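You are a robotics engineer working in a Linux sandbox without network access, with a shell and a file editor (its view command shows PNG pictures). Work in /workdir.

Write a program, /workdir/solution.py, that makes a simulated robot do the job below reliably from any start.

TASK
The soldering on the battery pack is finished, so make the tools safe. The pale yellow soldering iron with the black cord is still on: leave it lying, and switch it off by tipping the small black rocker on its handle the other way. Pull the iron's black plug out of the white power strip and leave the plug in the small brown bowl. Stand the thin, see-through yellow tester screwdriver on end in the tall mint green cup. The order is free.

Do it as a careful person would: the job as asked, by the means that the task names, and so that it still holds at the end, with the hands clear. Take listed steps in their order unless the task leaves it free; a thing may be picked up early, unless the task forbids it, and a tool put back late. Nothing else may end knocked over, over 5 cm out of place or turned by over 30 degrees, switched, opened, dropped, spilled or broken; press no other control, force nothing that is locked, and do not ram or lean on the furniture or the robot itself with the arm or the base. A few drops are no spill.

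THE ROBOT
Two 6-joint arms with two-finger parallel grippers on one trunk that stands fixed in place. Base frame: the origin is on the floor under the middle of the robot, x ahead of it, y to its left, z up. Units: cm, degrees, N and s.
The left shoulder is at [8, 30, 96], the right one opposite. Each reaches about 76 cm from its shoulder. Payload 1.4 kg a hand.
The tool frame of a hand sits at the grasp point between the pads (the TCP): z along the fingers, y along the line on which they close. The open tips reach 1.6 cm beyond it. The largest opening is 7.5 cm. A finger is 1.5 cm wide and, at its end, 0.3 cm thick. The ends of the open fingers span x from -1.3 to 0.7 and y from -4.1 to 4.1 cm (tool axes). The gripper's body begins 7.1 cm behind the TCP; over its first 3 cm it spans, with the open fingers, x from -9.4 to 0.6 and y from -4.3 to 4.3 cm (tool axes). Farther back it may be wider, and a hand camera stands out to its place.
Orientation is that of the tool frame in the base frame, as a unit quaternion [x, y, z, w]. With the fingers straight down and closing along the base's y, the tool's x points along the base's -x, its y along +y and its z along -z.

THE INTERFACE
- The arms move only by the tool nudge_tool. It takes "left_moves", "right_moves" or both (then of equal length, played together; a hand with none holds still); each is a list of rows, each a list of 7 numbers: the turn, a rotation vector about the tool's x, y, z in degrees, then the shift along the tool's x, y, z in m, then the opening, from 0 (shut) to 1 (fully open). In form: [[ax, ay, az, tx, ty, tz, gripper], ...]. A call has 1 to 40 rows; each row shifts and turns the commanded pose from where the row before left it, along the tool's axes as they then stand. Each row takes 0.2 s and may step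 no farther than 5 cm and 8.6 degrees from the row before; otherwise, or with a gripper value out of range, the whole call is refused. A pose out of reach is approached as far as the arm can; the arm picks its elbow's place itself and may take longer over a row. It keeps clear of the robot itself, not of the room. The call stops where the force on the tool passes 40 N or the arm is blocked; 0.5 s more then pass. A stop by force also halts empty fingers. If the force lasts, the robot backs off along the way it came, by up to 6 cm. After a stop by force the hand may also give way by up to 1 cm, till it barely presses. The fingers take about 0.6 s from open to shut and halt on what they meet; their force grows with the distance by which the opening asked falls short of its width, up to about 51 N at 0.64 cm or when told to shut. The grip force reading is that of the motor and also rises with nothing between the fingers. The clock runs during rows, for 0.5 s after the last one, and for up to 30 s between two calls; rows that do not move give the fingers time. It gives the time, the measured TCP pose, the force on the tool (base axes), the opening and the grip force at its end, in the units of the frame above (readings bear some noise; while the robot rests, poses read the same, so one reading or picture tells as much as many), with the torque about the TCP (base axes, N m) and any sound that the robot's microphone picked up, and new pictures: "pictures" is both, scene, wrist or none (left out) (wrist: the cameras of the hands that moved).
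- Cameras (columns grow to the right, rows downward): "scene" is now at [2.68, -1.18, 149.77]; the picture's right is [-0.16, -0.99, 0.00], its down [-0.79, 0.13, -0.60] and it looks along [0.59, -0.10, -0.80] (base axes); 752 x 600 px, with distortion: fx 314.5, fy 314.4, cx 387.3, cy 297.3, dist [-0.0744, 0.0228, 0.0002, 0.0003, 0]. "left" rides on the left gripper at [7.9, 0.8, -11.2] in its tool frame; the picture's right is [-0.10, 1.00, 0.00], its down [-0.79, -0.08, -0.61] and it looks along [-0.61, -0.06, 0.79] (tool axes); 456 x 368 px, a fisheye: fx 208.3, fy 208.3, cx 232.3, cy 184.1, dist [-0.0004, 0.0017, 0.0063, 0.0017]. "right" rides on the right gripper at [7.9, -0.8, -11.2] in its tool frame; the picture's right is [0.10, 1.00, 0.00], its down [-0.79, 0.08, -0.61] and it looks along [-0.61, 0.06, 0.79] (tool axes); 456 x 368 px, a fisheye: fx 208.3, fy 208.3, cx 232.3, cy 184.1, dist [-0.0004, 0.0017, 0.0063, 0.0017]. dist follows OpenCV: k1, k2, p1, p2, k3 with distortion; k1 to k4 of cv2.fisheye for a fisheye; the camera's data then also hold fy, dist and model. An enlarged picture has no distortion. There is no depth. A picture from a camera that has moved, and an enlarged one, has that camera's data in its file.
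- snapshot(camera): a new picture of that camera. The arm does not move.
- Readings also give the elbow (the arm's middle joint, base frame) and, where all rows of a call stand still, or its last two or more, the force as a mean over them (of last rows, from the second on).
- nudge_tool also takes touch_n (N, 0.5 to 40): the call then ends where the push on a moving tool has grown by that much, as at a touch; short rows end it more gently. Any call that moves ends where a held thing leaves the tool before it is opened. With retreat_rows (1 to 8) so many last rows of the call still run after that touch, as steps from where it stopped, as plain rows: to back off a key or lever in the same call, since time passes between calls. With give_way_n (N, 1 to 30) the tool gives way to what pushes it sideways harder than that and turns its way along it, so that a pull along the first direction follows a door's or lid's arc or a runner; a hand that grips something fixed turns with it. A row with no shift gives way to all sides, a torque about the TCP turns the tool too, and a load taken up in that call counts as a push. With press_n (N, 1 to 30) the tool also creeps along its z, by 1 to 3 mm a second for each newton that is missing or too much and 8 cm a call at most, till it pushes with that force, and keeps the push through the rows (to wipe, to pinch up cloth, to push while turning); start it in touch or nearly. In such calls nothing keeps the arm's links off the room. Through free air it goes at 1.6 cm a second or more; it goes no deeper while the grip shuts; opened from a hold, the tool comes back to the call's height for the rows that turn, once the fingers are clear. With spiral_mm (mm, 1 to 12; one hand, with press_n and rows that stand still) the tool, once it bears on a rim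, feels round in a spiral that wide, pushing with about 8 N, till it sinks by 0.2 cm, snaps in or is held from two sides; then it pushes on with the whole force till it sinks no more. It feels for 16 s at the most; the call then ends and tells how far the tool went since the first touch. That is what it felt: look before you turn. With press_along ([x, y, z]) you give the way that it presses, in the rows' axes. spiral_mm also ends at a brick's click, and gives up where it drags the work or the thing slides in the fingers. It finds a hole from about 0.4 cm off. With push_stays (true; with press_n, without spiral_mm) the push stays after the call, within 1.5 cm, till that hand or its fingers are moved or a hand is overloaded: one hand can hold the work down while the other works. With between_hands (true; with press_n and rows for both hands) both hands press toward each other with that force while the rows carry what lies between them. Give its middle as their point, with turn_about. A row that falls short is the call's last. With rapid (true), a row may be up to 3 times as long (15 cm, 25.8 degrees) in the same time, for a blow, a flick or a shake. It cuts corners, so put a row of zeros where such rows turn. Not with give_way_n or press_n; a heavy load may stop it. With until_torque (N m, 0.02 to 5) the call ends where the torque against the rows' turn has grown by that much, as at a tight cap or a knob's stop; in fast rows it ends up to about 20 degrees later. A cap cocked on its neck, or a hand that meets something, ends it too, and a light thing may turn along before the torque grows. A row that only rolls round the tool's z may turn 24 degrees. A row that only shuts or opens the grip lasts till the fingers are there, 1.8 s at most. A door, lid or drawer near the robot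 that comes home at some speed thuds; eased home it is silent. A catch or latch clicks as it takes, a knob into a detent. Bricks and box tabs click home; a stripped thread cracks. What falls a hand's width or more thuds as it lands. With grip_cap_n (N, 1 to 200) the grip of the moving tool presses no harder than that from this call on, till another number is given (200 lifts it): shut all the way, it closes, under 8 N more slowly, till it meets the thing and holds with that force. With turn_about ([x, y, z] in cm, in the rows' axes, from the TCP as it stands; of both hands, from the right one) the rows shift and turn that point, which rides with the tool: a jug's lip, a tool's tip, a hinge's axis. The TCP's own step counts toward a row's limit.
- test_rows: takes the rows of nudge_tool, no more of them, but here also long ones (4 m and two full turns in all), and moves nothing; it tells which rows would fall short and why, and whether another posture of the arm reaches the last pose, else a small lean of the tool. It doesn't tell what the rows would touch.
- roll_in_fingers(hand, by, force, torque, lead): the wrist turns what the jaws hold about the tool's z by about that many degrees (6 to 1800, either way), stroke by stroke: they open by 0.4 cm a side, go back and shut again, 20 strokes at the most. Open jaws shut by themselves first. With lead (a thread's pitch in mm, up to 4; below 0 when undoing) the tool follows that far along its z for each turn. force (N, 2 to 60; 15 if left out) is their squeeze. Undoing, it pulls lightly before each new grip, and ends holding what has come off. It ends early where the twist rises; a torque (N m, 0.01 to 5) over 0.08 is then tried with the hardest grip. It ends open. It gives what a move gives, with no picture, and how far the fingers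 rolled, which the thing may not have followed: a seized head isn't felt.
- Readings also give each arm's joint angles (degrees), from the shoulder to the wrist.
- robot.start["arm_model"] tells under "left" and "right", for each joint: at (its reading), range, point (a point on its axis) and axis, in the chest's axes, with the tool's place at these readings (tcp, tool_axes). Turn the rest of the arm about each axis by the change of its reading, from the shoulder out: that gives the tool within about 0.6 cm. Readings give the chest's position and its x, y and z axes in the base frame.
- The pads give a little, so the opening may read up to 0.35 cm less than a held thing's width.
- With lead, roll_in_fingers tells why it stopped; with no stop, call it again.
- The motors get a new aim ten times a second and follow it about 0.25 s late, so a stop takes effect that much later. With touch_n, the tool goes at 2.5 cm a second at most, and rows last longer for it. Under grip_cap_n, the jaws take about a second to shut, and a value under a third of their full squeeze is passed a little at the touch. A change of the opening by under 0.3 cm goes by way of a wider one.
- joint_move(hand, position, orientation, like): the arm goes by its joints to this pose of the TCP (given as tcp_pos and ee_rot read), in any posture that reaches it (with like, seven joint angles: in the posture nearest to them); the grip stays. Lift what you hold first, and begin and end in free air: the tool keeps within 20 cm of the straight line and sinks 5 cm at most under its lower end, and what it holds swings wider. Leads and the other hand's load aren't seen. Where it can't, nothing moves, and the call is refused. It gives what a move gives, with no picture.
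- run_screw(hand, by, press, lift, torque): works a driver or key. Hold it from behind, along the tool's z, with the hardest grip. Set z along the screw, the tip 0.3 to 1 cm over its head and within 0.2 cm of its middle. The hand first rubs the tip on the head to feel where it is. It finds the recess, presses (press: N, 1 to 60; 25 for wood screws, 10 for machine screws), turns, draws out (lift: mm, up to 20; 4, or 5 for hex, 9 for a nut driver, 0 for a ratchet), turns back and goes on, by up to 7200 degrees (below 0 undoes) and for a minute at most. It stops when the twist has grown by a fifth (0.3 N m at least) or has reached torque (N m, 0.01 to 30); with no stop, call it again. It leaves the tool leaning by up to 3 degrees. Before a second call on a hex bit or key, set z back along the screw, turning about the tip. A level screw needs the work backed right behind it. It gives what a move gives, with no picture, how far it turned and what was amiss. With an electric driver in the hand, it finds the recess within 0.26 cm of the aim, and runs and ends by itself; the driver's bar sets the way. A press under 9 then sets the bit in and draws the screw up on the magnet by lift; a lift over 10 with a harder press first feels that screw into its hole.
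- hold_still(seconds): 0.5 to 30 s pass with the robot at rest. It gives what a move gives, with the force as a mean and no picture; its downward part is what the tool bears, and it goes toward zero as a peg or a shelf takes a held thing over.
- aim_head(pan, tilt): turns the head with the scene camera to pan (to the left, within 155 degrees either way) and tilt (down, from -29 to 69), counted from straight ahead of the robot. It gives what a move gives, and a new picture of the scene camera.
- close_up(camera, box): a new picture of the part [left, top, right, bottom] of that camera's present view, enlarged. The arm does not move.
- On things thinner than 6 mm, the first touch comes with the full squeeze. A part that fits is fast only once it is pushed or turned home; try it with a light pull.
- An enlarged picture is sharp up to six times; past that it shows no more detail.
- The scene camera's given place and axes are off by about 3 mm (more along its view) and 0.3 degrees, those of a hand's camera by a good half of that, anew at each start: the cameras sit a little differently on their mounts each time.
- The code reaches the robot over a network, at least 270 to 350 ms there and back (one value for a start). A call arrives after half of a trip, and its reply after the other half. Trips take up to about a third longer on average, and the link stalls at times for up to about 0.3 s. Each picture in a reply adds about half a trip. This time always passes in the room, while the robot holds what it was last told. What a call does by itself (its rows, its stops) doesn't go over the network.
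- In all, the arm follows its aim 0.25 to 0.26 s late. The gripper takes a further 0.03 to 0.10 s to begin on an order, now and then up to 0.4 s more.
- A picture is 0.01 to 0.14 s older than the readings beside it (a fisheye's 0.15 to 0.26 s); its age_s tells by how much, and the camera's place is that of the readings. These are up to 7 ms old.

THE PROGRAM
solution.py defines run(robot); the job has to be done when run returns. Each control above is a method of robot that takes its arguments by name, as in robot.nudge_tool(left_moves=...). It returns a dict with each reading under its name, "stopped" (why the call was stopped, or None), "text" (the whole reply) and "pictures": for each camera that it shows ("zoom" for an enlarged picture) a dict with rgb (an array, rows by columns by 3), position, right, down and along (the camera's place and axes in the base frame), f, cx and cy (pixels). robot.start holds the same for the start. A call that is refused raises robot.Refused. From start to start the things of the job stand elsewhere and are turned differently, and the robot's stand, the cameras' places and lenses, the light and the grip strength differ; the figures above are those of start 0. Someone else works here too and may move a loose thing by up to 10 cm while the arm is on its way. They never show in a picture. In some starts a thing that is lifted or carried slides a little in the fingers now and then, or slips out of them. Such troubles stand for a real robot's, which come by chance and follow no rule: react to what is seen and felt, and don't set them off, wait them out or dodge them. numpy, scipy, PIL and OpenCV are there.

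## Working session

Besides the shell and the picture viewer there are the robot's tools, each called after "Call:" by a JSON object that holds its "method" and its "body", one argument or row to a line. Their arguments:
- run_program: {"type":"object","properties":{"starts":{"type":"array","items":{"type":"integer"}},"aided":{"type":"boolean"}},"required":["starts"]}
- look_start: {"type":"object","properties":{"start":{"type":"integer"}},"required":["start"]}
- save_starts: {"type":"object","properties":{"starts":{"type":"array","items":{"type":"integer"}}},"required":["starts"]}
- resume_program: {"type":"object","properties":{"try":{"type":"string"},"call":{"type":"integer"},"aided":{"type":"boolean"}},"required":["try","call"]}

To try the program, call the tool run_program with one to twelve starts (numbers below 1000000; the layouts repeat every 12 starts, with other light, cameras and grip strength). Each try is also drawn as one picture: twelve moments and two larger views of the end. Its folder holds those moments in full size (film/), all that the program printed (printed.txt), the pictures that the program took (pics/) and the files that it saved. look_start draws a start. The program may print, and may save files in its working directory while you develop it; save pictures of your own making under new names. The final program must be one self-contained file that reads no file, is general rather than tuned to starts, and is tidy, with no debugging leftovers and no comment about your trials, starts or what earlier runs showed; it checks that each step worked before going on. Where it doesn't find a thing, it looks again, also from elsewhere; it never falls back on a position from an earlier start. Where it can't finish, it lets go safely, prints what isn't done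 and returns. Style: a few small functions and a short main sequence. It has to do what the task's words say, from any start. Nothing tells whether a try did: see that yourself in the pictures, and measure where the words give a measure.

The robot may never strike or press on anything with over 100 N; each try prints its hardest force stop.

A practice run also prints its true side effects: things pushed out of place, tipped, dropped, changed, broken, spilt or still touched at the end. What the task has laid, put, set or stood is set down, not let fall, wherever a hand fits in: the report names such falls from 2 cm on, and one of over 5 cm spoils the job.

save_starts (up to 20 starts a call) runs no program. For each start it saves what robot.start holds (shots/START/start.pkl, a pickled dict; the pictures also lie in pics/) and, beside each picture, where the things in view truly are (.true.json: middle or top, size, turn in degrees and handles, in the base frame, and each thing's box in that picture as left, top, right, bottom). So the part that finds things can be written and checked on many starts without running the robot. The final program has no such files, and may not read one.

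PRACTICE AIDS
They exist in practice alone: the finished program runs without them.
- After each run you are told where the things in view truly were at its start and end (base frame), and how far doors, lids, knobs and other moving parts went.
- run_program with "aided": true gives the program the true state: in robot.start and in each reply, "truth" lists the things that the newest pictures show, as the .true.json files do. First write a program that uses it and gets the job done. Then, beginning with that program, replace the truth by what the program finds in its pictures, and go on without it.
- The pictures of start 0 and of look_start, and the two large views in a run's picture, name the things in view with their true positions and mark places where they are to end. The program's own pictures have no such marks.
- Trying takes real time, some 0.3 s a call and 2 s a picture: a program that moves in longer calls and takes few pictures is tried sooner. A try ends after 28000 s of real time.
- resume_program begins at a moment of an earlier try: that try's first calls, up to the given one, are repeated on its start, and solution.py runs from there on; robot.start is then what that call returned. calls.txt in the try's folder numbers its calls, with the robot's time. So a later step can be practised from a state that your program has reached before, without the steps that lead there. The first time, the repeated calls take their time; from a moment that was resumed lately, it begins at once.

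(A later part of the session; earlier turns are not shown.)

View /workdir/pics/m0.png

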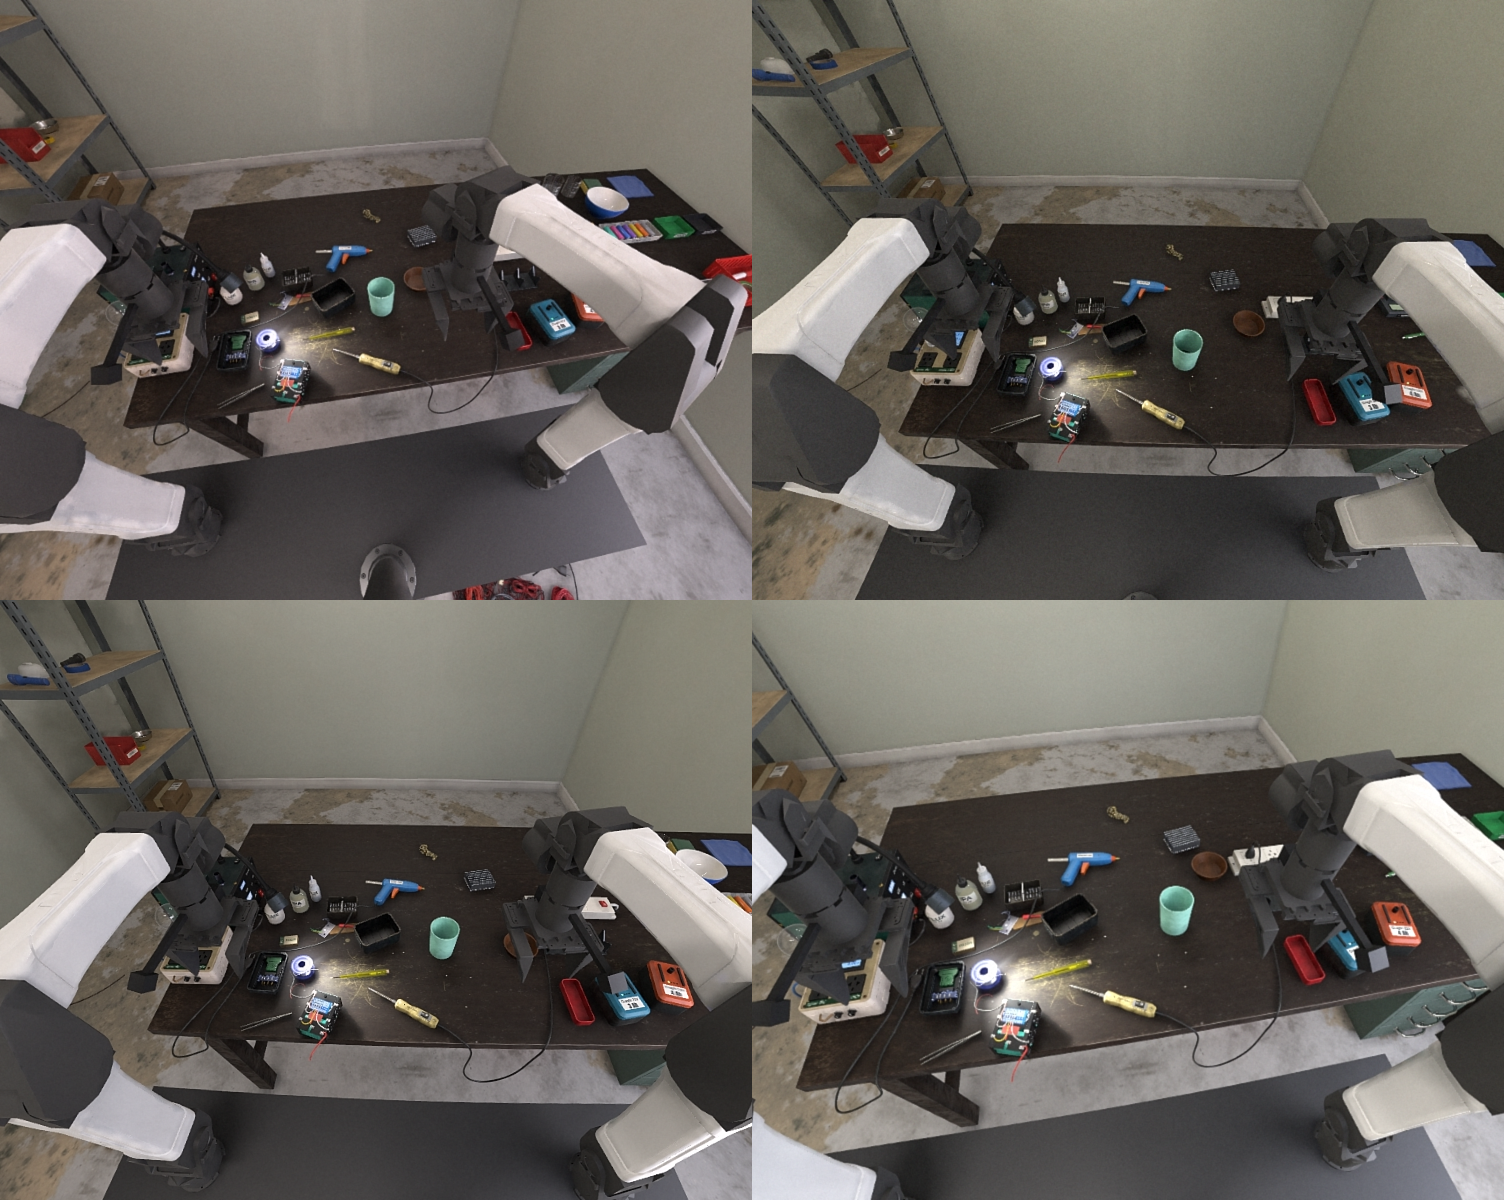

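View /workdir/pics/m1.png

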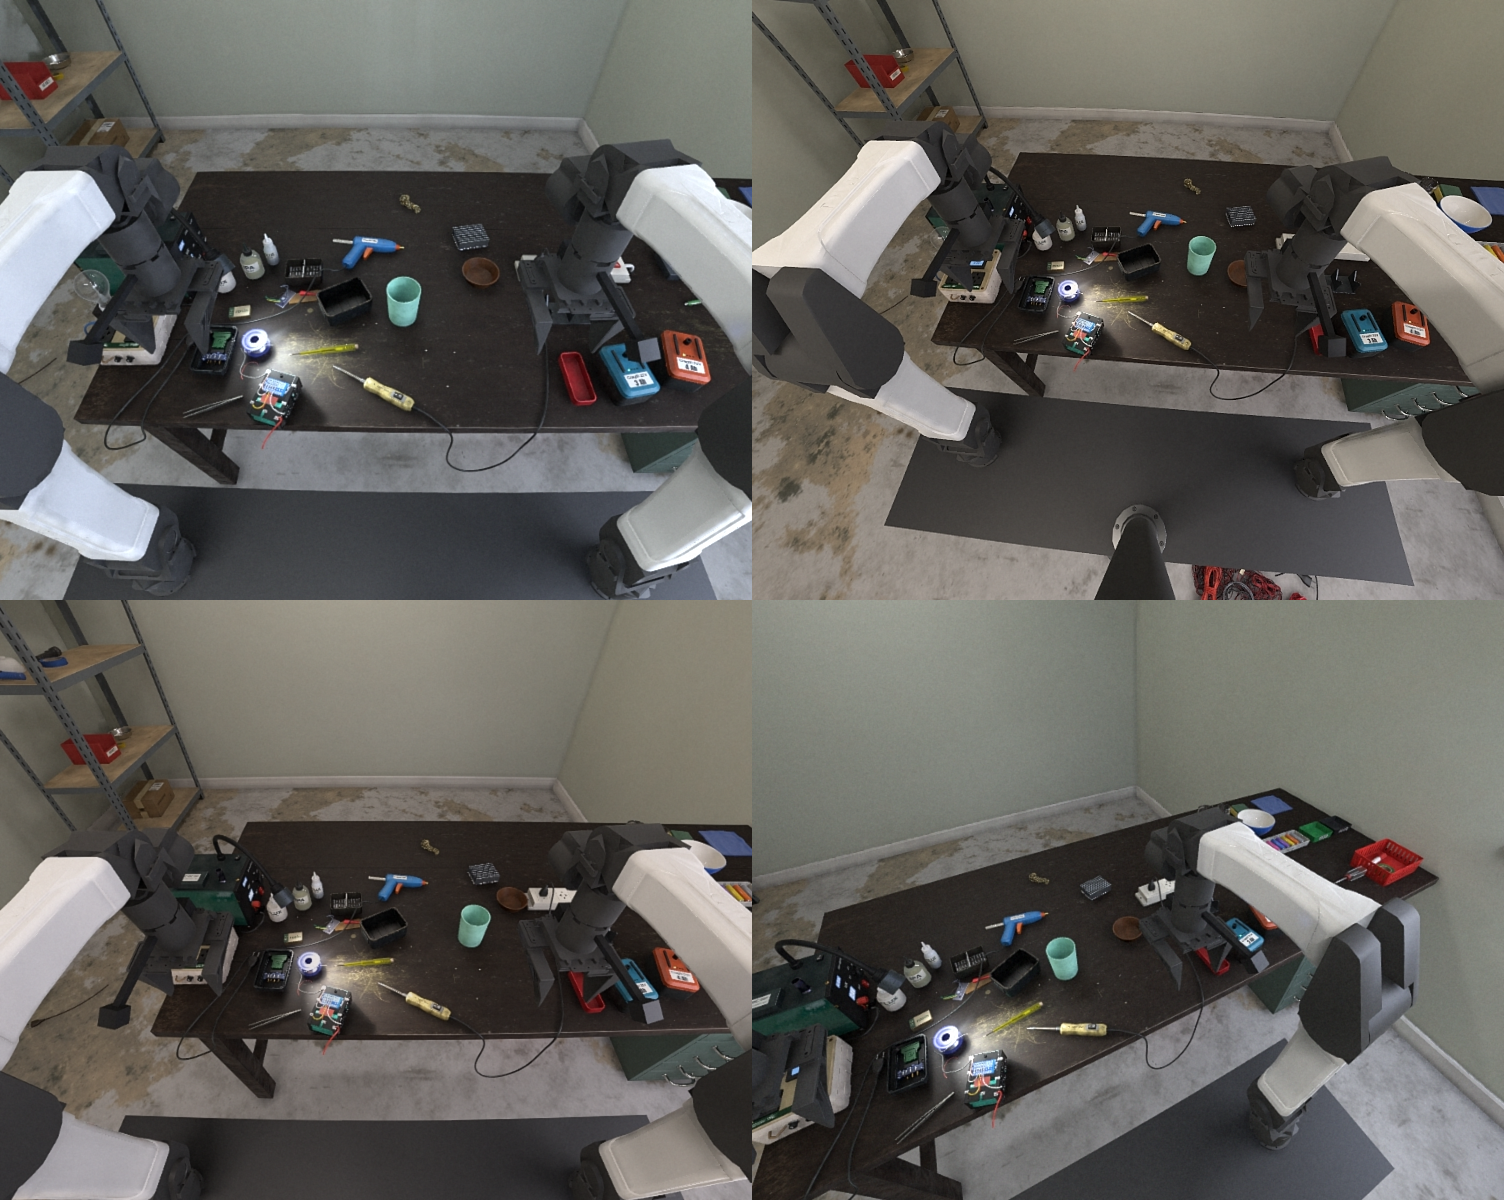

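View /workdir/pics/m2.png

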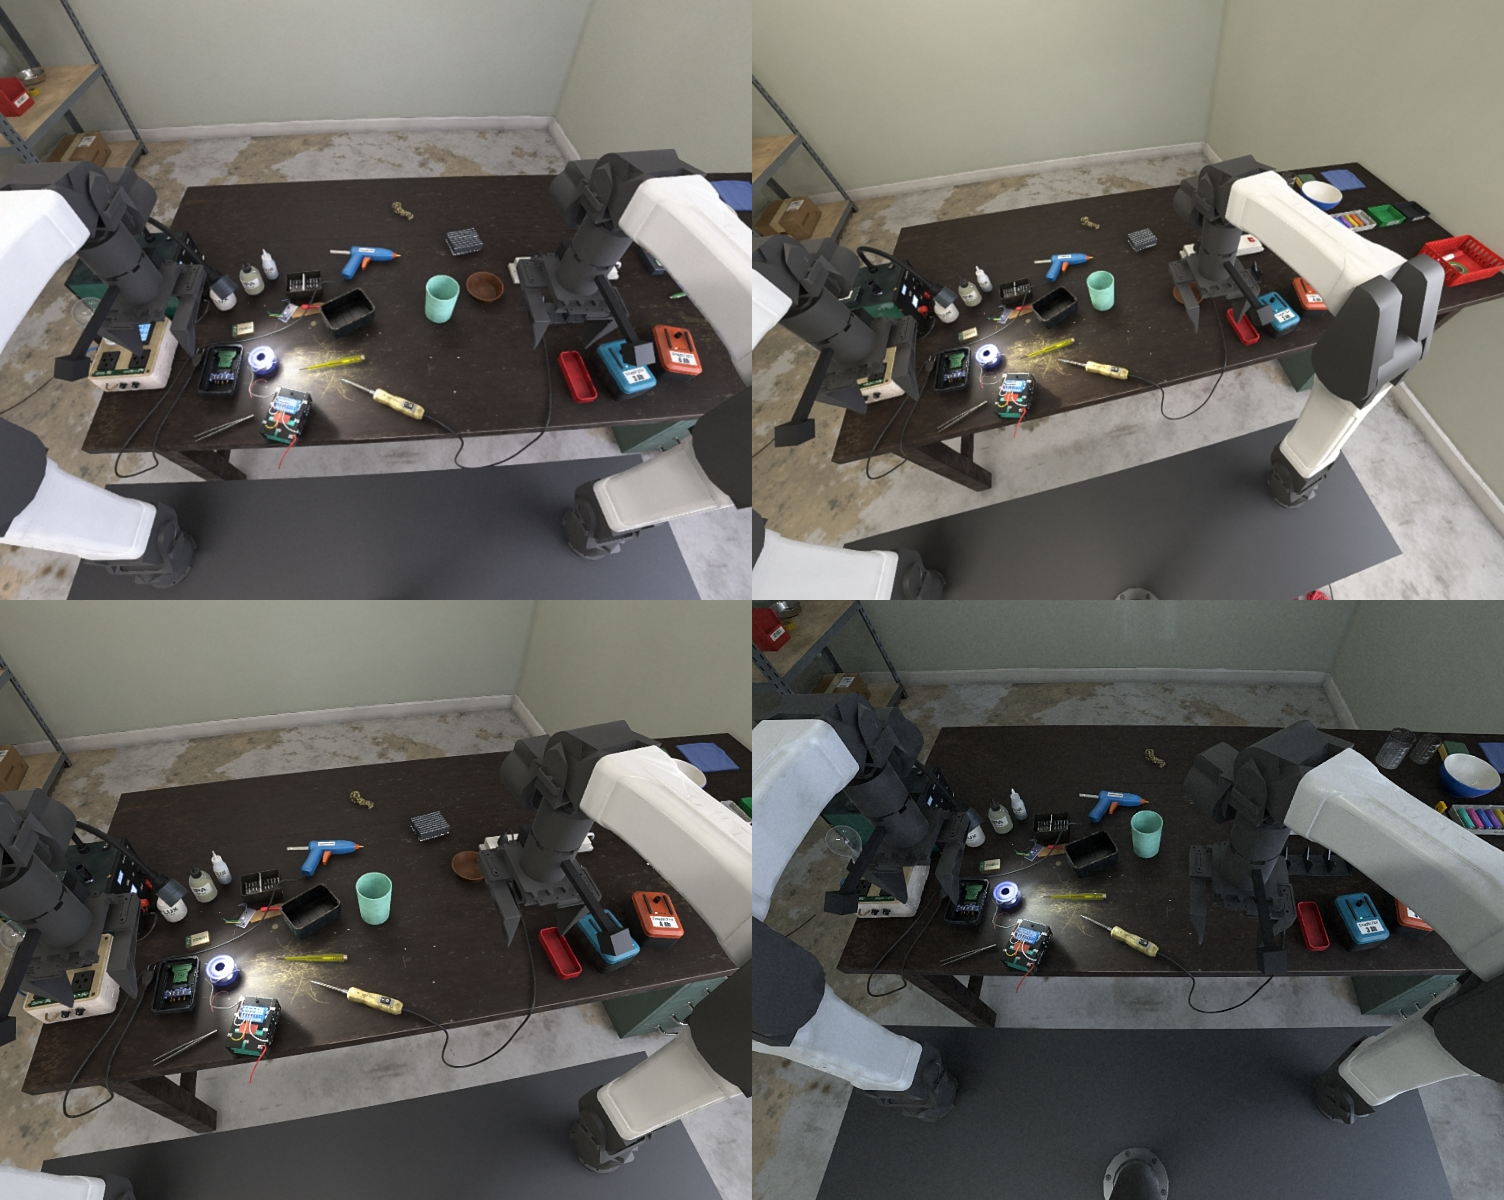

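```bash
cd /workdir; cat > solution.py <<'E'
import numpy as np, cv2, pickle
from scipy.spatial.transform import Rotation as Rot

def project(pic, p):
    d=np.asarray(p,float)-pic['position']
    x,y,z=d@pic['right'],d@pic['down'],d@pic['along']
    a,b=x/z,y/z
    k=pic['dist']; r2=a*a+b*b
    s=1+k[0]*r2+k[1]*r2*r2
    return np.array([pic['f']*a*s+pic['cx'],pic['fy']*b*s+pic['cy']])

def run(robot):
    r=robot.nudge_tool(right_moves=[[0,0,0,0.01,-0.04,-0.005,1]]*7,left_moves=[[0,0,0,0.0,0.03,-0.005,1]]*7)
    print(r['text'])
    r=robot.aim_head(pan=-12,tilt=52)
    print(r['text'])
    pic=r['pictures']['scene']
    T={t['name']:t for t in r['truth']} if isinstance(r['truth'],list) else r['truth']
    print(r['truth'])
    pts={'sw':([35.5,-6.4,77.3],20),'iron':([37.8,-1.7,76],60),'plug':([69.5,-40.5,79.6],25),'strip':([69.5,-45,79.6],60),'tester':([47.3,8.1,75.7],45),'cup':([54.3,-7.7,79.6],45),'bowl':([61.3,-20.1,76.4],30),'all':([55,-20,76.4],170)}
    for n,(p,h) in pts.items():
        u,v=project(pic,p)
        z=robot.close_up(camera='scene',box=[int(u-h),int(v-h*.8),int(u+h),int(v+h*.8)])
        print(n,z['text'],{k:(v if k!='rgb' else v.shape) for k,v in z['pictures']['zoom'].items()})
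E
```

```text
(no output)
```

Call:
{"method": "run_program", "body": {
  "starts": [0],
  "aided": true
}}

```text
start 0: the program ran to its end; ended at 6 s after 10 calls; force stops 0; side effects: none; picture: runs/002_start0/film.png
truly, at the start (base frame, cm): iron switch middle [35.5, -6.4, 77.3], turned to 12.0 degrees (shut -12.0, open 12.0); iron plug middle [69.5, -40.5, 79.6], turned -90.0 degrees; brown scrap bowl middle [61.3, -20.1, 76.4], turned 178.0 degrees; neon mains tester middle [47.3, 8.1, 75.7], turned -85.0 degrees; mint pen cup middle [54.3, -7.7, 79.6], turned 177.0 degrees; white balance wire middle [32.2, 16.5, 79.7]; grey power lead middle [40.9, 24.1, 77.9]; red power lead middle [27.5, 16.2, 79.0]; work lamp head middle [56.2, 29.3, 91.9], turned to -0.0 degrees (shut -35.0, open 35.0); tweezers leg middle [33.7, 28.7, 75.4], turned to -0.0 degrees (shut 0.0, open 5.0); steel tweezers middle [33.7, 30.1, 75.4], turned -69.0 degrees; bare battery pack middle [34.7, 17.4, 77.3], turned -106.0 degrees; battery case lid middle [45.2, 32.2, 76.5], turned 88.0 degrees; glue gun cord middle [44.8, 35.2, 75.1]; soldering iron middle [37.8, -1.7, 76.0], turned -118.0 degrees; solder spool middle [47.5, 24.0, 76.3], turned -90.0 degrees
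truly, at the end (base frame, cm): iron switch middle [35.5, -6.4, 77.3], turned to 12.0 degrees (shut -12.0, open 12.0); iron plug middle [69.5, -40.5, 79.6], turned -90.0 degrees; brown scrap bowl middle [61.3, -20.1, 76.4], turned 178.0 degrees; neon mains tester middle [47.3, 8.1, 75.7], turned -85.0 degrees; mint pen cup middle [54.3, -7.7, 79.6], turned 177.0 degrees; yellow balance wire middle [32.8, 19.0, 79.5]; red balance wire middle [33.1, 18.1, 79.8]; white balance wire middle [32.2, 16.5, 79.7]; tweezers leg middle [33.7, 28.7, 75.4], turned to -0.0 degrees (shut 0.0, open 5.0); work lamp head middle [56.2, 29.3, 91.9], turned to -0.0 degrees (shut -35.0, open 35.0); steel tweezers middle [33.7, 30.1, 75.4], turned -69.0 degrees; grey power lead middle [40.9, 24.1, 77.9]; red power lead middle [27.5, 16.2, 79.0]; bare battery pack middle [34.7, 17.4, 77.3], turned -106.0 degrees; solder wire middle [46.3, 24.2, 78.0]; pink wire offcut middle [42.1, 25.0, 75.1]
truly, parts that move: iron switch turns from -12 (shut) to 12 (open) degrees: 12 at the start, 12 to 12 on the way, 12 at the end; work lamp head turns from -35 (shut) to 35 (open) degrees: -0 at the start, -0 to -0 on the way, -0 at the end; tweezers leg turns from 0 (shut) to 5 (open) degrees: -0 at the start, -0 to -0 on the way, -0 at the end; grey spare knob turns from -135 (shut) to 135 (open) degrees: -0 at the start, -0 to -0 on the way, -0 at the end
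0, 'foot_top_z': [79.5, 81.5]}]
sw 14.46 times; it has an f, cx and cy of its own {'position': array([  2.74,  -1.57, 149.94]), 'right': array([-0.2091, -0.9779,  0.    ]), 'down': array([-0.771 ,  0.1648, -0.6151]), 'along': array([ 0.6015, -0.1286, -0.7884]), 'f': 4547.8, 'cx': 511.6, 'cy': -786.5, 'age_s': 0.046, 'rgb': (599, 752, 3)}
iron 6.11 times; it has an f, cx and cy of its own {'position': array([  2.74,  -1.57, 149.94]), 'right': array([-0.2091, -0.9779,  0.    ]), 'down': array([-0.771 ,  0.1648, -0.6151]), 'along': array([ 0.6015, -0.1286, -0.7884]), 'f': 1922.1, 'cx': 558.6, 'cy': -145.0, 'age_s': 0.02, 'rgb': (599, 752, 3)}
plug 14.46 times; it has an f, cx and cy of its own {'position': array([  2.74,  -1.57, 149.94]), 'right': array([-0.2091, -0.9779,  0.    ]), 'down': array([-0.771 ,  0.1648, -0.6151]), 'along': array([ 0.6015, -0.1286, -0.7884]), 'f': 4547.8, 'cx': -712.6, 'cy': 974.3, 'age_s': 0.044, 'rgb': (599, 752, 3)}
strip 6.10 times; it has an f, cx and cy of its own {'position': array([  2.74,  -1.57, 149.94]), 'right': array([-0.2091, -0.9779,  0.    ]), 'down': array([-0.771 ,  0.1648, -0.6151]), 'along': array([ 0.6015, -0.1286, -0.7884]), 'f': 1917.9, 'cx': -168.9, 'cy': 600.5, 'age_s': 0.042, 'rgb': (599, 752, 3)}
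tester 8.18 times; it has an f, cx and cy of its own {'position': array([  2.74,  -1.57, 149.94]), 'right': array([-0.2091, -0.9779,  0.    ]), 'down': array([-0.771 ,  0.1648, -0.6151]), 'along': array([ 0.6015, -0.1286, -0.7884]), 'f': 2572.2, 'cx': 958.0, 'cy': -96.0, 'age_s': 0.026, 'rgb': (599, 752, 3)}
cup 8.28 times; it has an f, cx and cy of its own {'position': array([  2.74,  -1.57, 149.94]), 'right': array([-0.2091, -0.9779,  0.    ]), 'down': array([-0.771 ,  0.1648, -0.6151]), 'along': array([ 0.6015, -0.1286, -0.7884]), 'f': 2603.5, 'cx': 520.0, 'cy': 226.9, 'age_s': 0.043, 'rgb': (599, 752, 3)}
bowl 12.45 times; it has an f, cx and cy of its own {'position': array([  2.74,  -1.57, 149.94]), 'right': array([-0.2091, -0.9779,  0.    ]), 'down': array([-0.771 ,  0.1648, -0.6151]), 'along': array([ 0.6015, -0.1286, -0.7884]), 'f': 3914.7, 'cx': 142.2, 'cy': 427.8, 'age_s': 0.051, 'rgb': (599, 752, 3)}
all 2.12 times; it has an f, cx and cy of its own {'position': array([  2.74,  -1.57, 149.94]), 'right': array([-0.2091, -0.9779,  0.    ]), 'down': array([-0.771 ,  0.1648, -0.6151]), 'along': array([ 0.6015, -0.1286, -0.7884]), 'f': 667.1, 'cx': 322.4, 'cy': 286.7, 'age_s': 0.035, 'rgb': (599, 752, 3)}
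```

```bash
cd /workdir; ls -R runs/002_start0; cat runs/002_start0/calls.txt; cut -c1-600 runs/002_start0/printed.txt | head -50
```

```text
runs/002_start0:
calls.txt
film
film.png
pics
printed.txt
solution.py

runs/002_start0/film:
00_0s.png
01_0s.png
02_0s.png
03_2s.png
04_2s.png
05_2s.png
06_2s.png
07_2s.png
08_2s.png
09_6s.png
10_6s.png
11_6s.png

runs/002_start0/pics:
000_left.json
000_left.png
000_right.json
000_right.png
000_scene.json
000_scene.png
002_scene.json
002_scene.png
003_zoom.json
003_zoom.png
004_zoom.json
004_zoom.png
005_zoom.json
005_zoom.png
006_zoom.json
006_zoom.png
007_zoom.json
007_zoom.png
008_zoom.json
008_zoom.png
009_zoom.json
009_zoom.png
010_zoom.json
010_zoom.png
1 1.0 s nudge_tool
2 2.3 s aim_head
3 2.8 s close_up
4 3.2 s close_up
5 3.7 s close_up
6 4.1 s close_up
7 4.6 s close_up
8 5.0 s close_up
9 5.5 s close_up
10 5.9 s close_up
clock: 1.0
left_tcp_pos: [30.51, 31.7, 103.3]
left_ee_rot: [0.005, 1.0, -0.003, 0.0]
left_force: [1.3, -1.2, 0.8]
left_torque: [0.02, 0.04, 0.08]
left_gripper_width: 7.49
left_gripper_force: 0.0
left_joint angles: [-3.5, 4.8, 0.0, 87.4, 87.8, 89.7, -4.1]
left_elbow: [10.2, 30.29, 122.29]
left hand out of reach, approached as far as the arm can: row 1 (row 1: joint 4 at its end (1 is at the shoulder); short by 1.1 cm and 0.0 degrees)
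right_tcp_pos: [27.03, -22.51, 103.5]
right_ee_rot: [0.001, 1.0, 0.003, 0.002]
right_force: [5.1, 1.4, 3.8]
right_torque: [0.0, 0.09, 0.02]
right_gripper_width: 7.49
right_gripper_force: 0.0
right_joint angles: [16.2, -0.7, 0.0, 92.7, 87.7, 89.7, 16.3]
right_elbow: [7.61, -29.5, 122.38]
left joints allow a turn about the tool's z of: [120.0, -130.0]
right joints allow a turn about the tool's z of: [0.0, 0.0]
chest position: [0.01, -0.01, 96.0]
chest axes: [[1.0, 0.0, 0.0], [0.0, 1.0, 0.0], [0.0, 0.0, 1.0]]
head pan, tilt: [-9.2, 53.3]
clock: 2.3
left_tcp_pos: [30.51, 31.7, 103.3]
left_ee_rot: [0.005, 1.0, -0.003, 0.0]
left_force: [0.0, -0.6, 0.0]
left_torque: [0.03, 0.04, 0.04]
left_gripper_width: 7.49
left_gripper_force: 0.0
left_joint angles: [-3.5, 4.8, 0.0, 87.4, 87.8, 89.7, -4.1]
left_elbow: [10.2, 30.29, 122.29]
right_tcp_pos: [26.91, -22.54, 103.47]
right_ee_rot: [0.001, 1.0, 0.003, 0.001]
right_force: [2.6, 1.2, 1.8]
right_torque: [0.01, -0.01, -0.02]
right_gripper_width: 7.49
right_gripper_force: 0.0
right_joint angles: [16.2, -0.9, 0.0, 93.0, 87.7, 89.7, 16.3]
right_elbow: [7.51, -29.6, 122.41]
chest position: [0.01, -0.01, 96.0]
chest axes: [[1.0, 0.0, 0.0], [0.0, 1.0, 0.0], [0.0, 0.0, 1.0]]
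head pan, tilt: [-12.1, 52.0]
[{'name': 'iron switch', 'centre': [35.5, -6.4, 77.3], 'handles': [[35.5, -6.3, 77.6]], 'moves': 'turns', 'axis': [-0.88, 0.47, 0.0], 'pivot': [35.4, -6.4, 77.1], 'now': 12.0, 'shut_open': [-12.0, 12.0]}, {'name': 'iron plug', 'centre': [69.5, -40.5, 79.6], 'size': [2.3, 1.6, 5.7], 'yaw': -90.0, 'tilt': 0, 'foot_top_z': [76.7, 82.4]}, {'name': 'brown scrap bowl', 'centre': [61.3, -20.1, 76.4], 'size': [9.0, 9.0, 2.7], 'yaw': 178.0, 'tilt': 0, 'foot_top_z': [75.0, 77.7]}, {'name': 'neon mains tester', 'centre': [47.3, 8.1, 75.7], 'size': [14.8, 1.5, 1.3], 'yaw': -85.0, 'tilt': 0, 'foot_top_z': 
sw 14.46 times; it has an f, cx and cy of its own {'position': array([  2.74,  -1.57, 149.94]), 'right': array([-0.2091, -0.9779,  0.    ]), 'down': array([-0.771 ,  0.1648, -0.6151]), 'along': array([ 0.6015, -0.1286, -0.7884]), 'f': 4547.8, 'cx': 511.6, 'cy': -786.5, 'age_s': 0.046, 'rgb': (599, 752, 3)}
iron 6.11 times; it has an f, cx and cy of its own {'position': array([  2.74,  -1.57, 149.94]), 'right': array([-0.2091, -0.9779,  0.    ]), 'down': array([-0.771 ,  0.1648, -0.6151]), 'along': array([ 0.6015, -0.1286, -0.7884]), 'f': 1922.1, 'cx': 558.6, 'cy': -145.0, 'age_s': 0.02, 'rgb': (599, 752, 3)}
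plug 14.46 times; it has an f, cx and cy of its own {'position': array([  2.74,  -1.57, 149.94]), 'right': array([-0.2091, -0.9779,  0.    ]), 'down': array([-0.771 ,  0.1648, -0.6151]), 'along': array([ 0.6015, -0.1286, -0.7884]), 'f': 4547.8, 'cx': -712.6, 'cy': 974.3, 'age_s': 0.044, 'rgb': (599, 752, 3)}
strip 6.10 times; it has an f, cx and cy of its own {'position': array([  2.74,  -1.57, 149.94]), 'right': array([-0.2091, -0.9779,  0.    ]), 'down': array([-0.771 ,  0.1648, -0.6151]), 'along': array([ 0.6015, -0.1286, -0.7884]), 'f': 1917.9, 'cx': -168.9, 'cy': 600.5, 'age_s': 0.042, 'rgb': (599, 752, 3)}
tester 8.18 times; it has an f, cx and cy of its own {'position': array([  2.74,  -1.57, 149.94]), 'right': array([-0.2091, -0.9779,  0.    ]), 'down': array([-0.771 ,  0.1648, -0.6151]), 'along': array([ 0.6015, -0.1286, -0.7884]), 'f': 2572.2, 'cx': 958.0, 'cy': -96.0, 'age_s': 0.026, 'rgb': (599, 752, 3)}
cup 8.28 times; it has an f, cx and cy of its own {'position': array([  2.74,  -1.57, 149.94]), 'right': array([-0.2091, -0.9779,  0.    ]), 'down': array([-0.771 ,  0.1648, -0.6151]), 'along': array([ 0.6015, -0.1286, -0.7884]), 'f': 2603.5, 'cx': 520.0, 'cy': 226.9, 'age_s': 0.043, 'rgb': (599, 752, 3)}
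```

```bash
cd /workdir; cat > mont.py <<'E'
import sys,cv2,numpy as np
def mont(files,out,cols=2,w=752):
    ims=[]
    for f in files:
        im=cv2.imread(f) if isinstance(f,str) else f
        h=int(w*0.8)
        s=min(w/im.shape[1],h/im.shape[0])
        im=cv2.resize(im,None,fx=s,fy=s,interpolation=cv2.INTER_AREA if s<1 else cv2.INTER_CUBIC)
        c=np.zeros((h,w,3),np.uint8); c[:min(h,im.shape[0]),:min(w,im.shape[1])]=im[:h,:w]
        if isinstance(f,str): cv2.putText(c,'/'.join([f.split('/')[1] if '/' in f else '',f.split('/')[-1]]),(4,14),0,0.45,(0,255,255),1)
        ims.append(c)
    while len(ims)%cols: ims.append(np.zeros_like(ims[0]))
    cv2.imwrite(out,np.vstack([np.hstack(ims[i:i+cols]) for i in range(0,len(ims),cols)]))
if __name__=='__main__':
    mont(sys.argv[4:],sys.argv[1],int(sys.argv[2]),int(sys.argv[3]))
E
P=runs/002_start0/pics; python3 mont.py pics/a.png 2 752 $P/003_zoom.png $P/004_zoom.png $P/007_zoom.png $P/010_zoom.png
```

```text
(no output)
```

View /workdir/pics/a.png

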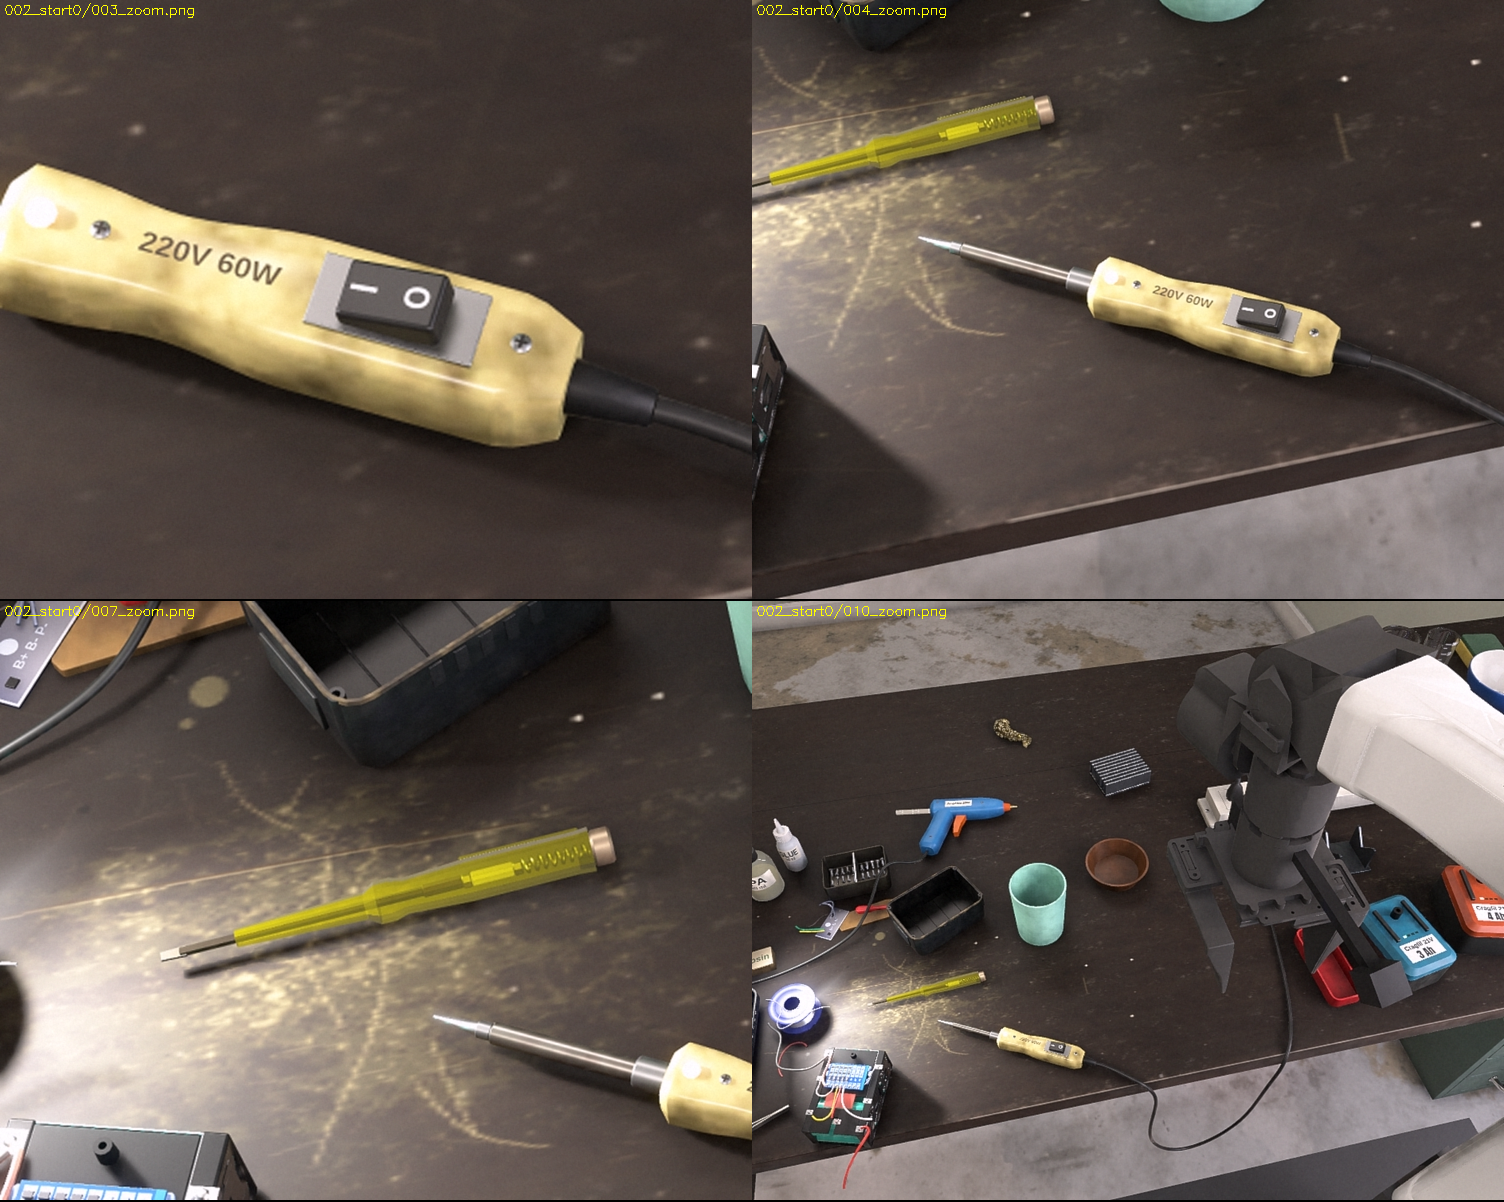

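```bash
cd /workdir; cat > kin.py <<'E'
import numpy as np, pickle
from scipy.spatial.transform import Rotation as Rot
class Kin:
    def __init__(s,start,side):
        m=start['arm_model'][side]
        s.idx=[i for i,a in enumerate(m['axis']) if np.linalg.norm(a)>0.5]
        C=np.array(start['chest axes']).T; c=np.array(start['chest position'])
        s.at=np.array(m['at'])[s.idx]; s.lim=np.array(m['range'])[s.idx]
        s.pt=np.array(m['point'])[s.idx]@C.T+c
        s.ax=np.array(m['axis'])[s.idx]@C.T; s.ax/=np.linalg.norm(s.ax,axis=1)[:,None]
        s.p0=C@np.array(m['tcp'])+c; s.R0=Rot.from_matrix(C@np.array(m['tool_axes']).T).as_matrix()
    def fk(s,q,full=False):
        R=np.eye(3); t=np.zeros(3); P=[];A=[]
        for p,a,d in zip(s.pt,s.ax,np.radians(q-s.at)):
            P.append(R@p+t);A.append(R@a)
            K=np.array([[0,-a[2],a[1]],[a[2],0,-a[0]],[-a[1],a[0],0]])
            Ri=np.eye(3)+np.sin(d)*K+(1-np.cos(d))*K@K
            t=t+R@(p-Ri@p); R=R@Ri
        if full: return R@s.p0+t,R@s.R0,np.array(P),np.array(A)
        return R@s.p0+t,R@s.R0
    def ik(s,p,R,q=None,n=60,lim=True):
        q=s.at.copy() if q is None else np.array(q,float)
        for i in range(n):
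            pp,RR,P,A=s.fk(q,True)
            e=np.r_[p-pp,20*Rot.from_matrix(R@RR.T).as_rotvec()]
            if np.linalg.norm(e)<0.01: break
            J=np.vstack([np.cross(A,pp-P).T,20*A.T])
            d=np.degrees(J.T@np.linalg.solve(J@J.T+1.0*np.eye(6),e))
            q=q+d*min(1,20/np.abs(d).max())
            if lim: q=np.clip(q,s.lim[:,0],s.lim[:,1])
        return q,np.linalg.norm(e)
def tool(heading,tilt,roll=0):
    "fingers lean by tilt from straight down toward heading"
    return (Rot.from_euler('z',heading,degrees=True)*Rot.from_euler('y',180-tilt,degrees=True)*Rot.from_euler('z',roll,degrees=True)).as_matrix()
if __name__=='__main__':
    np.set_printoptions(precision=1,suppress=True)
    st=pickle.load(open('shots/0/start.pkl','rb'))
    k=Kin(st,'right')
    print(tool(0,30))
    for p in ([64.5,-40.5],[69.5,-40.5],[74.5,-45.5],[79.5,-45.5]):
        for tilt in (20,30,35,40,45,50,55,60,70):
            for z in (80.5,84):
                h=np.degrees(np.arctan2(p[1]+30,p[0]-6))
                q,e=k.ik(np.r_[p,z],tool(h,tilt))
                print(p,tilt,z,q,round(e,1),end=' | ')
            print()
E
python3 kin.py
cat > solution.py <<'E'
import numpy as np, cv2, pickle
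from scipy.spatial.transform import Rotation as Rot
def tool(heading,tilt,roll=0):
    return (Rot.from_euler('z',heading,degrees=True)*Rot.from_euler('y',180-tilt,degrees=True)*Rot.from_euler('z',roll,degrees=True))
def project(pic, p):
    d=np.asarray(p,float)-pic['position']
    x,y,z=d@pic['right'],d@pic['down'],d@pic['along']
    a,b=x/z,y/z
    k=pic['dist']; r2=a*a+b*b
    s=1+k[0]*r2+k[1]*r2*r2
    return np.array([pic['f']*a*s+pic['cx'],pic['fy']*b*s+pic['cy']])

def run(robot):
    r=robot.joint_move(hand='right',position=[15,-62,103],orientation=list(tool(-70,15).as_quat()))
    print(r['text'])
    r=robot.aim_head(pan=-20,tilt=48)
    pic=r['pictures']['scene']
    pts={'plug':([69.5,-40.5,79.6],26),'strip':([66,-45,78],62),'cup':([54.3,-7.7,79.6],45),'bowl':([61.3,-20.1,76.4],30),'all':([55,-25,76.4],150)}
    for n,(p,h) in pts.items():
        u,v=project(pic,p)
        z=robot.close_up(camera='scene',box=[int(u-h),int(v-h*.8),int(u+h),int(v+h*.8)])
    r=robot.joint_move(hand='right',position=[62,-38,92],orientation=list(tool(-9,45).as_quat()))
    print(r['text'])
    r=robot.snapshot(camera='right')
    r=robot.close_up(camera='right',box=[130,100,330,260])
    r=robot.snapshot(camera='scene')
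    u,v=project(pic,[60,-38,88]); h=90
    z=robot.close_up(camera='scene',box=[int(u-h),int(v-h*.8),int(u+h),int(v+h*.8)])
    r=robot.nudge_tool(right_moves=[[0,0,0,0,0,0,0]]*3,pictures='wrist')
    print(r['text'])
    r=robot.close_up(camera='right',box=[190,130,290,210])
    u,v=project(pic,[62,-38,92]); h=40
    z=robot.close_up(camera='scene',box=[int(u-h),int(v-h*.8),int(u+h),int(v+h*.8)])
E
```

```text
[[-0.9  0.   0.5]
 [ 0.   1.   0. ]
 [-0.5  0.  -0.9]]
[64.5, -40.5] 20 80.5 [-10.2  85.4   4.4  68.6  90.    0. ] 2.0 | [64.5, -40.5] 20 84 [-10.2  82.9   2.   73.   90.    0. ] 2.5 | 
[64.5, -40.5] 30 80.5 [-10.2  66.3  44.4  39.2  90.    0. ] 0.0 | [64.5, -40.5] 30 84 [-10.2  65.3  38.4  46.2  90.    0. ] 0.0 | 
[64.5, -40.5] 35 80.5 [-10.2  60.   58.7  26.3  90.    0. ] 0.0 | [64.5, -40.5] 35 84 [-10.2  57.7  54.9  32.4  90.    0. ] 0.0 | 
[64.5, -40.5] 40 80.5 [-10.2  55.8  69.2  15.   90.    0. ] 0.0 | [64.5, -40.5] 40 84 [-10.2  52.8  66.4  20.8  90.    0. ] 0.0 | 
[64.5, -40.5] 45 80.5 [-10.2  52.8  77.8   4.5  90.    0. ] 0.0 | [64.5, -40.5] 45 84 [-10.2  49.3  75.6  10.1  90.    0. ] 0.0 | 
[64.5, -40.5] 50 80.5 [-10.2  50.8  85.   -5.8  90.    0. ] 0.0 | [64.5, -40.5] 50 84 [-10.2  46.9  83.4  -0.2  90.    0. ] 0.0 | 
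[64.5, -40.5] 55 80.5 [-10.2  49.7  91.1 -15.8  90.    0. ] 0.0 | [64.5, -40.5] 55 84 [-10.2  45.3  90.  -10.3  90.    0. ] 0.0 | 
[64.5, -40.5] 60 80.5 [-10.2  49.4  96.3 -25.7  90.    0. ] 0.0 | [64.5, -40.5] 60 84 [-10.2  44.5  95.7 -20.2  90.    0. ] 0.0 | 
[64.5, -40.5] 70 80.5 [-10.2  51.2 103.9 -45.1  90.    0. ] 0.0 | [64.5, -40.5] 70 84 [-10.2  45.5 104.3 -39.8  90.    0. ] 0.0 | 
[69.5, -40.5] 20 80.5 [-9.4 87.5  2.  65.9 90.   0. ] 5.7 | [69.5, -40.5] 20 84 [-9.4 74.3 22.  58.9 90.   0. ] 6.3 | 
[69.5, -40.5] 30 80.5 [-9.4 87.2  3.7 57.2 90.   0. ] 2.5 | [69.5, -40.5] 30 84 [-9.4 84.4  2.  61.2 90.   0. ] 2.9 | 
[69.5, -40.5] 35 80.5 [-9.4 78.5 22.6 43.2 90.   0. ] 0.8 | [69.5, -40.5] 35 84 [-9.4 84.5  2.6 56.8 90.   0. ] 1.3 | 
[69.5, -40.5] 40 80.5 [-9.4 72.3 36.8 31.  90.   0. ] 0.0 | [69.5, -40.5] 40 84 [-9.4 71.7 29.9 38.4 90.   0. ] 0.0 | 
[69.5, -40.5] 45 80.5 [-9.4 65.6 52.6 16.8 90.   0. ] 0.0 | [69.5, -40.5] 45 84 [-9.4 63.1 49.5 22.5 90.   0. ] 0.0 | 
[69.5, -40.5] 50 80.5 [-9.4 61.8 63.3  4.9 90.   0. ] 0.0 | [69.5, -40.5] 50 84 [-9.4 58.6 61.2 10.2 90.   0. ] 0.0 | 
[69.5, -40.5] 55 80.5 [-9.4 59.5 71.4 -5.9 90.   0. ] 0.0 | [69.5, -40.5] 55 84 [-9.4 55.7 70.1 -0.8 90.   0. ] 0.0 | 
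[69.5, -40.5] 60 80.5 [ -9.4  58.3  77.9 -16.2  90.    0. ] 0.0 | [69.5, -40.5] 60 84 [ -9.4  54.1  77.3 -11.3  90.    0. ] 0.0 | 
[69.5, -40.5] 70 80.5 [ -9.4  58.6  87.2 -35.8  90.    0. ] 0.0 | [69.5, -40.5] 70 84 [ -9.4  53.6  87.6 -31.2  90.    0. ] 0.0 | 
[74.5, -45.5] 20 80.5 [-12.7  88.5   2.   61.5  90.    0. ] 10.3 | [74.5, -45.5] 20 84 [-12.7  71.3  31.   45.3  90.    0. ] 9.7 | 
[74.5, -45.5] 30 80.5 [-12.7  89.2   2.   53.4  90.    0. ] 7.1 | [74.5, -45.5] 30 84 [-12.7  85.9   2.   56.4  90.    0. ] 7.5 | 
[74.5, -45.5] 35 80.5 [-12.7  89.8   2.   49.1  90.    0. ] 5.5 | [74.5, -45.5] 35 84 [-12.7  86.3   2.   52.2  90.    0. ] 5.9 | 
[74.5, -45.5] 40 80.5 [-12.7  87.5   8.1  41.5  90.    0. ] 4.1 | [74.5, -45.5] 40 84 [-12.7  86.9   2.   47.8  90.    0. ] 4.3 | 
[74.5, -45.5] 45 80.5 [-12.7  81.5  22.   29.9  90.    0. ] 2.6 | [74.5, -45.5] 45 84 [-12.7  84.8   7.8  40.4  90.    0. ] 2.9 | 
[74.5, -45.5] 50 80.5 [-12.7  80.8  25.7  22.7  90.    0. ] 1.1 | [74.5, -45.5] 50 84 [-12.7  78.3  23.   27.9  90.    0. ] 1.4 | 
[74.5, -45.5] 55 80.5 [-12.7  79.8  30.3  14.9  90.    0. ] 0.0 | [74.5, -45.5] 55 84 [-12.7  78.   26.   21.   90.    0. ] 0.0 | 
[74.5, -45.5] 60 80.5 [-12.7  73.9  45.9   0.1  90.    0. ] 0.0 | [74.5, -45.5] 60 84 [-12.7  70.5  44.7   4.8  90.    0. ] 0.0 | 
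[74.5, -45.5] 70 80.5 [-12.7  70.6  61.3 -21.9  90.    0. ] 0.0 | [74.5, -45.5] 70 84 [-12.7  66.1  61.9 -18.   90.    0. ] 0.0 | 
[79.5, -45.5] 20 80.5 [-11.9  75.6  30.7  38.5  90.   -0. ] 13.0 | [79.5, -45.5] 20 84 [-11.9  74.1  26.8  47.6  90.   -0. ] 14.3 | 
[79.5, -45.5] 30 80.5 [-11.9  90.1   2.   49.7  90.    0. ] 11.0 | [79.5, -45.5] 30 84 [-11.9  73.7  29.8  35.6  90.    0. ] 10.7 | 
[79.5, -45.5] 35 80.5 [-11.9  90.7   2.   45.5  90.    0. ] 9.5 | [79.5, -45.5] 35 84 [-11.9  73.8  31.5  28.2  90.    0. ] 8.8 | 
[79.5, -45.5] 40 80.5 [-11.9  91.4   2.   41.   90.    0. ] 8.0 | [79.5, -45.5] 40 84 [-11.9  78.3  22.   34.   90.    0. ] 8.3 | 
[79.5, -45.5] 45 80.5 [-11.9  91.5   3.5  35.7  90.    0. ] 6.6 | [79.5, -45.5] 45 84 [-11.9  88.9   2.   39.4  90.    0. ] 6.8 | 
[79.5, -45.5] 50 80.5 [-11.9  89.2  11.1  25.4  90.    0. ] 5.2 | [79.5, -45.5] 50 84 [-11.9  89.3   3.1  34.2  90.    0. ] 5.4 | 
[79.5, -45.5] 55 80.5 [-11.9  84.7  22.   16.2  90.    0. ] 4.0 | [79.5, -45.5] 55 84 [-11.9  86.8  10.8  24.3  90.    0. ] 4.1 | 
[79.5, -45.5] 60 80.5 [-11.9  82.   31.5   3.5  90.    0. ] 2.5 | [79.5, -45.5] 60 84 [-11.9  82.   22.8  13.7  90.    0. ] 2.8 | 
[79.5, -45.5] 70 80.5 [-11.9  90.7  19.7  -0.7  90.    0. ] 0.5 | [79.5, -45.5] 70 84 [-11.9  87.9  17.6   4.1  90.    0. ] 0.4 | 
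```

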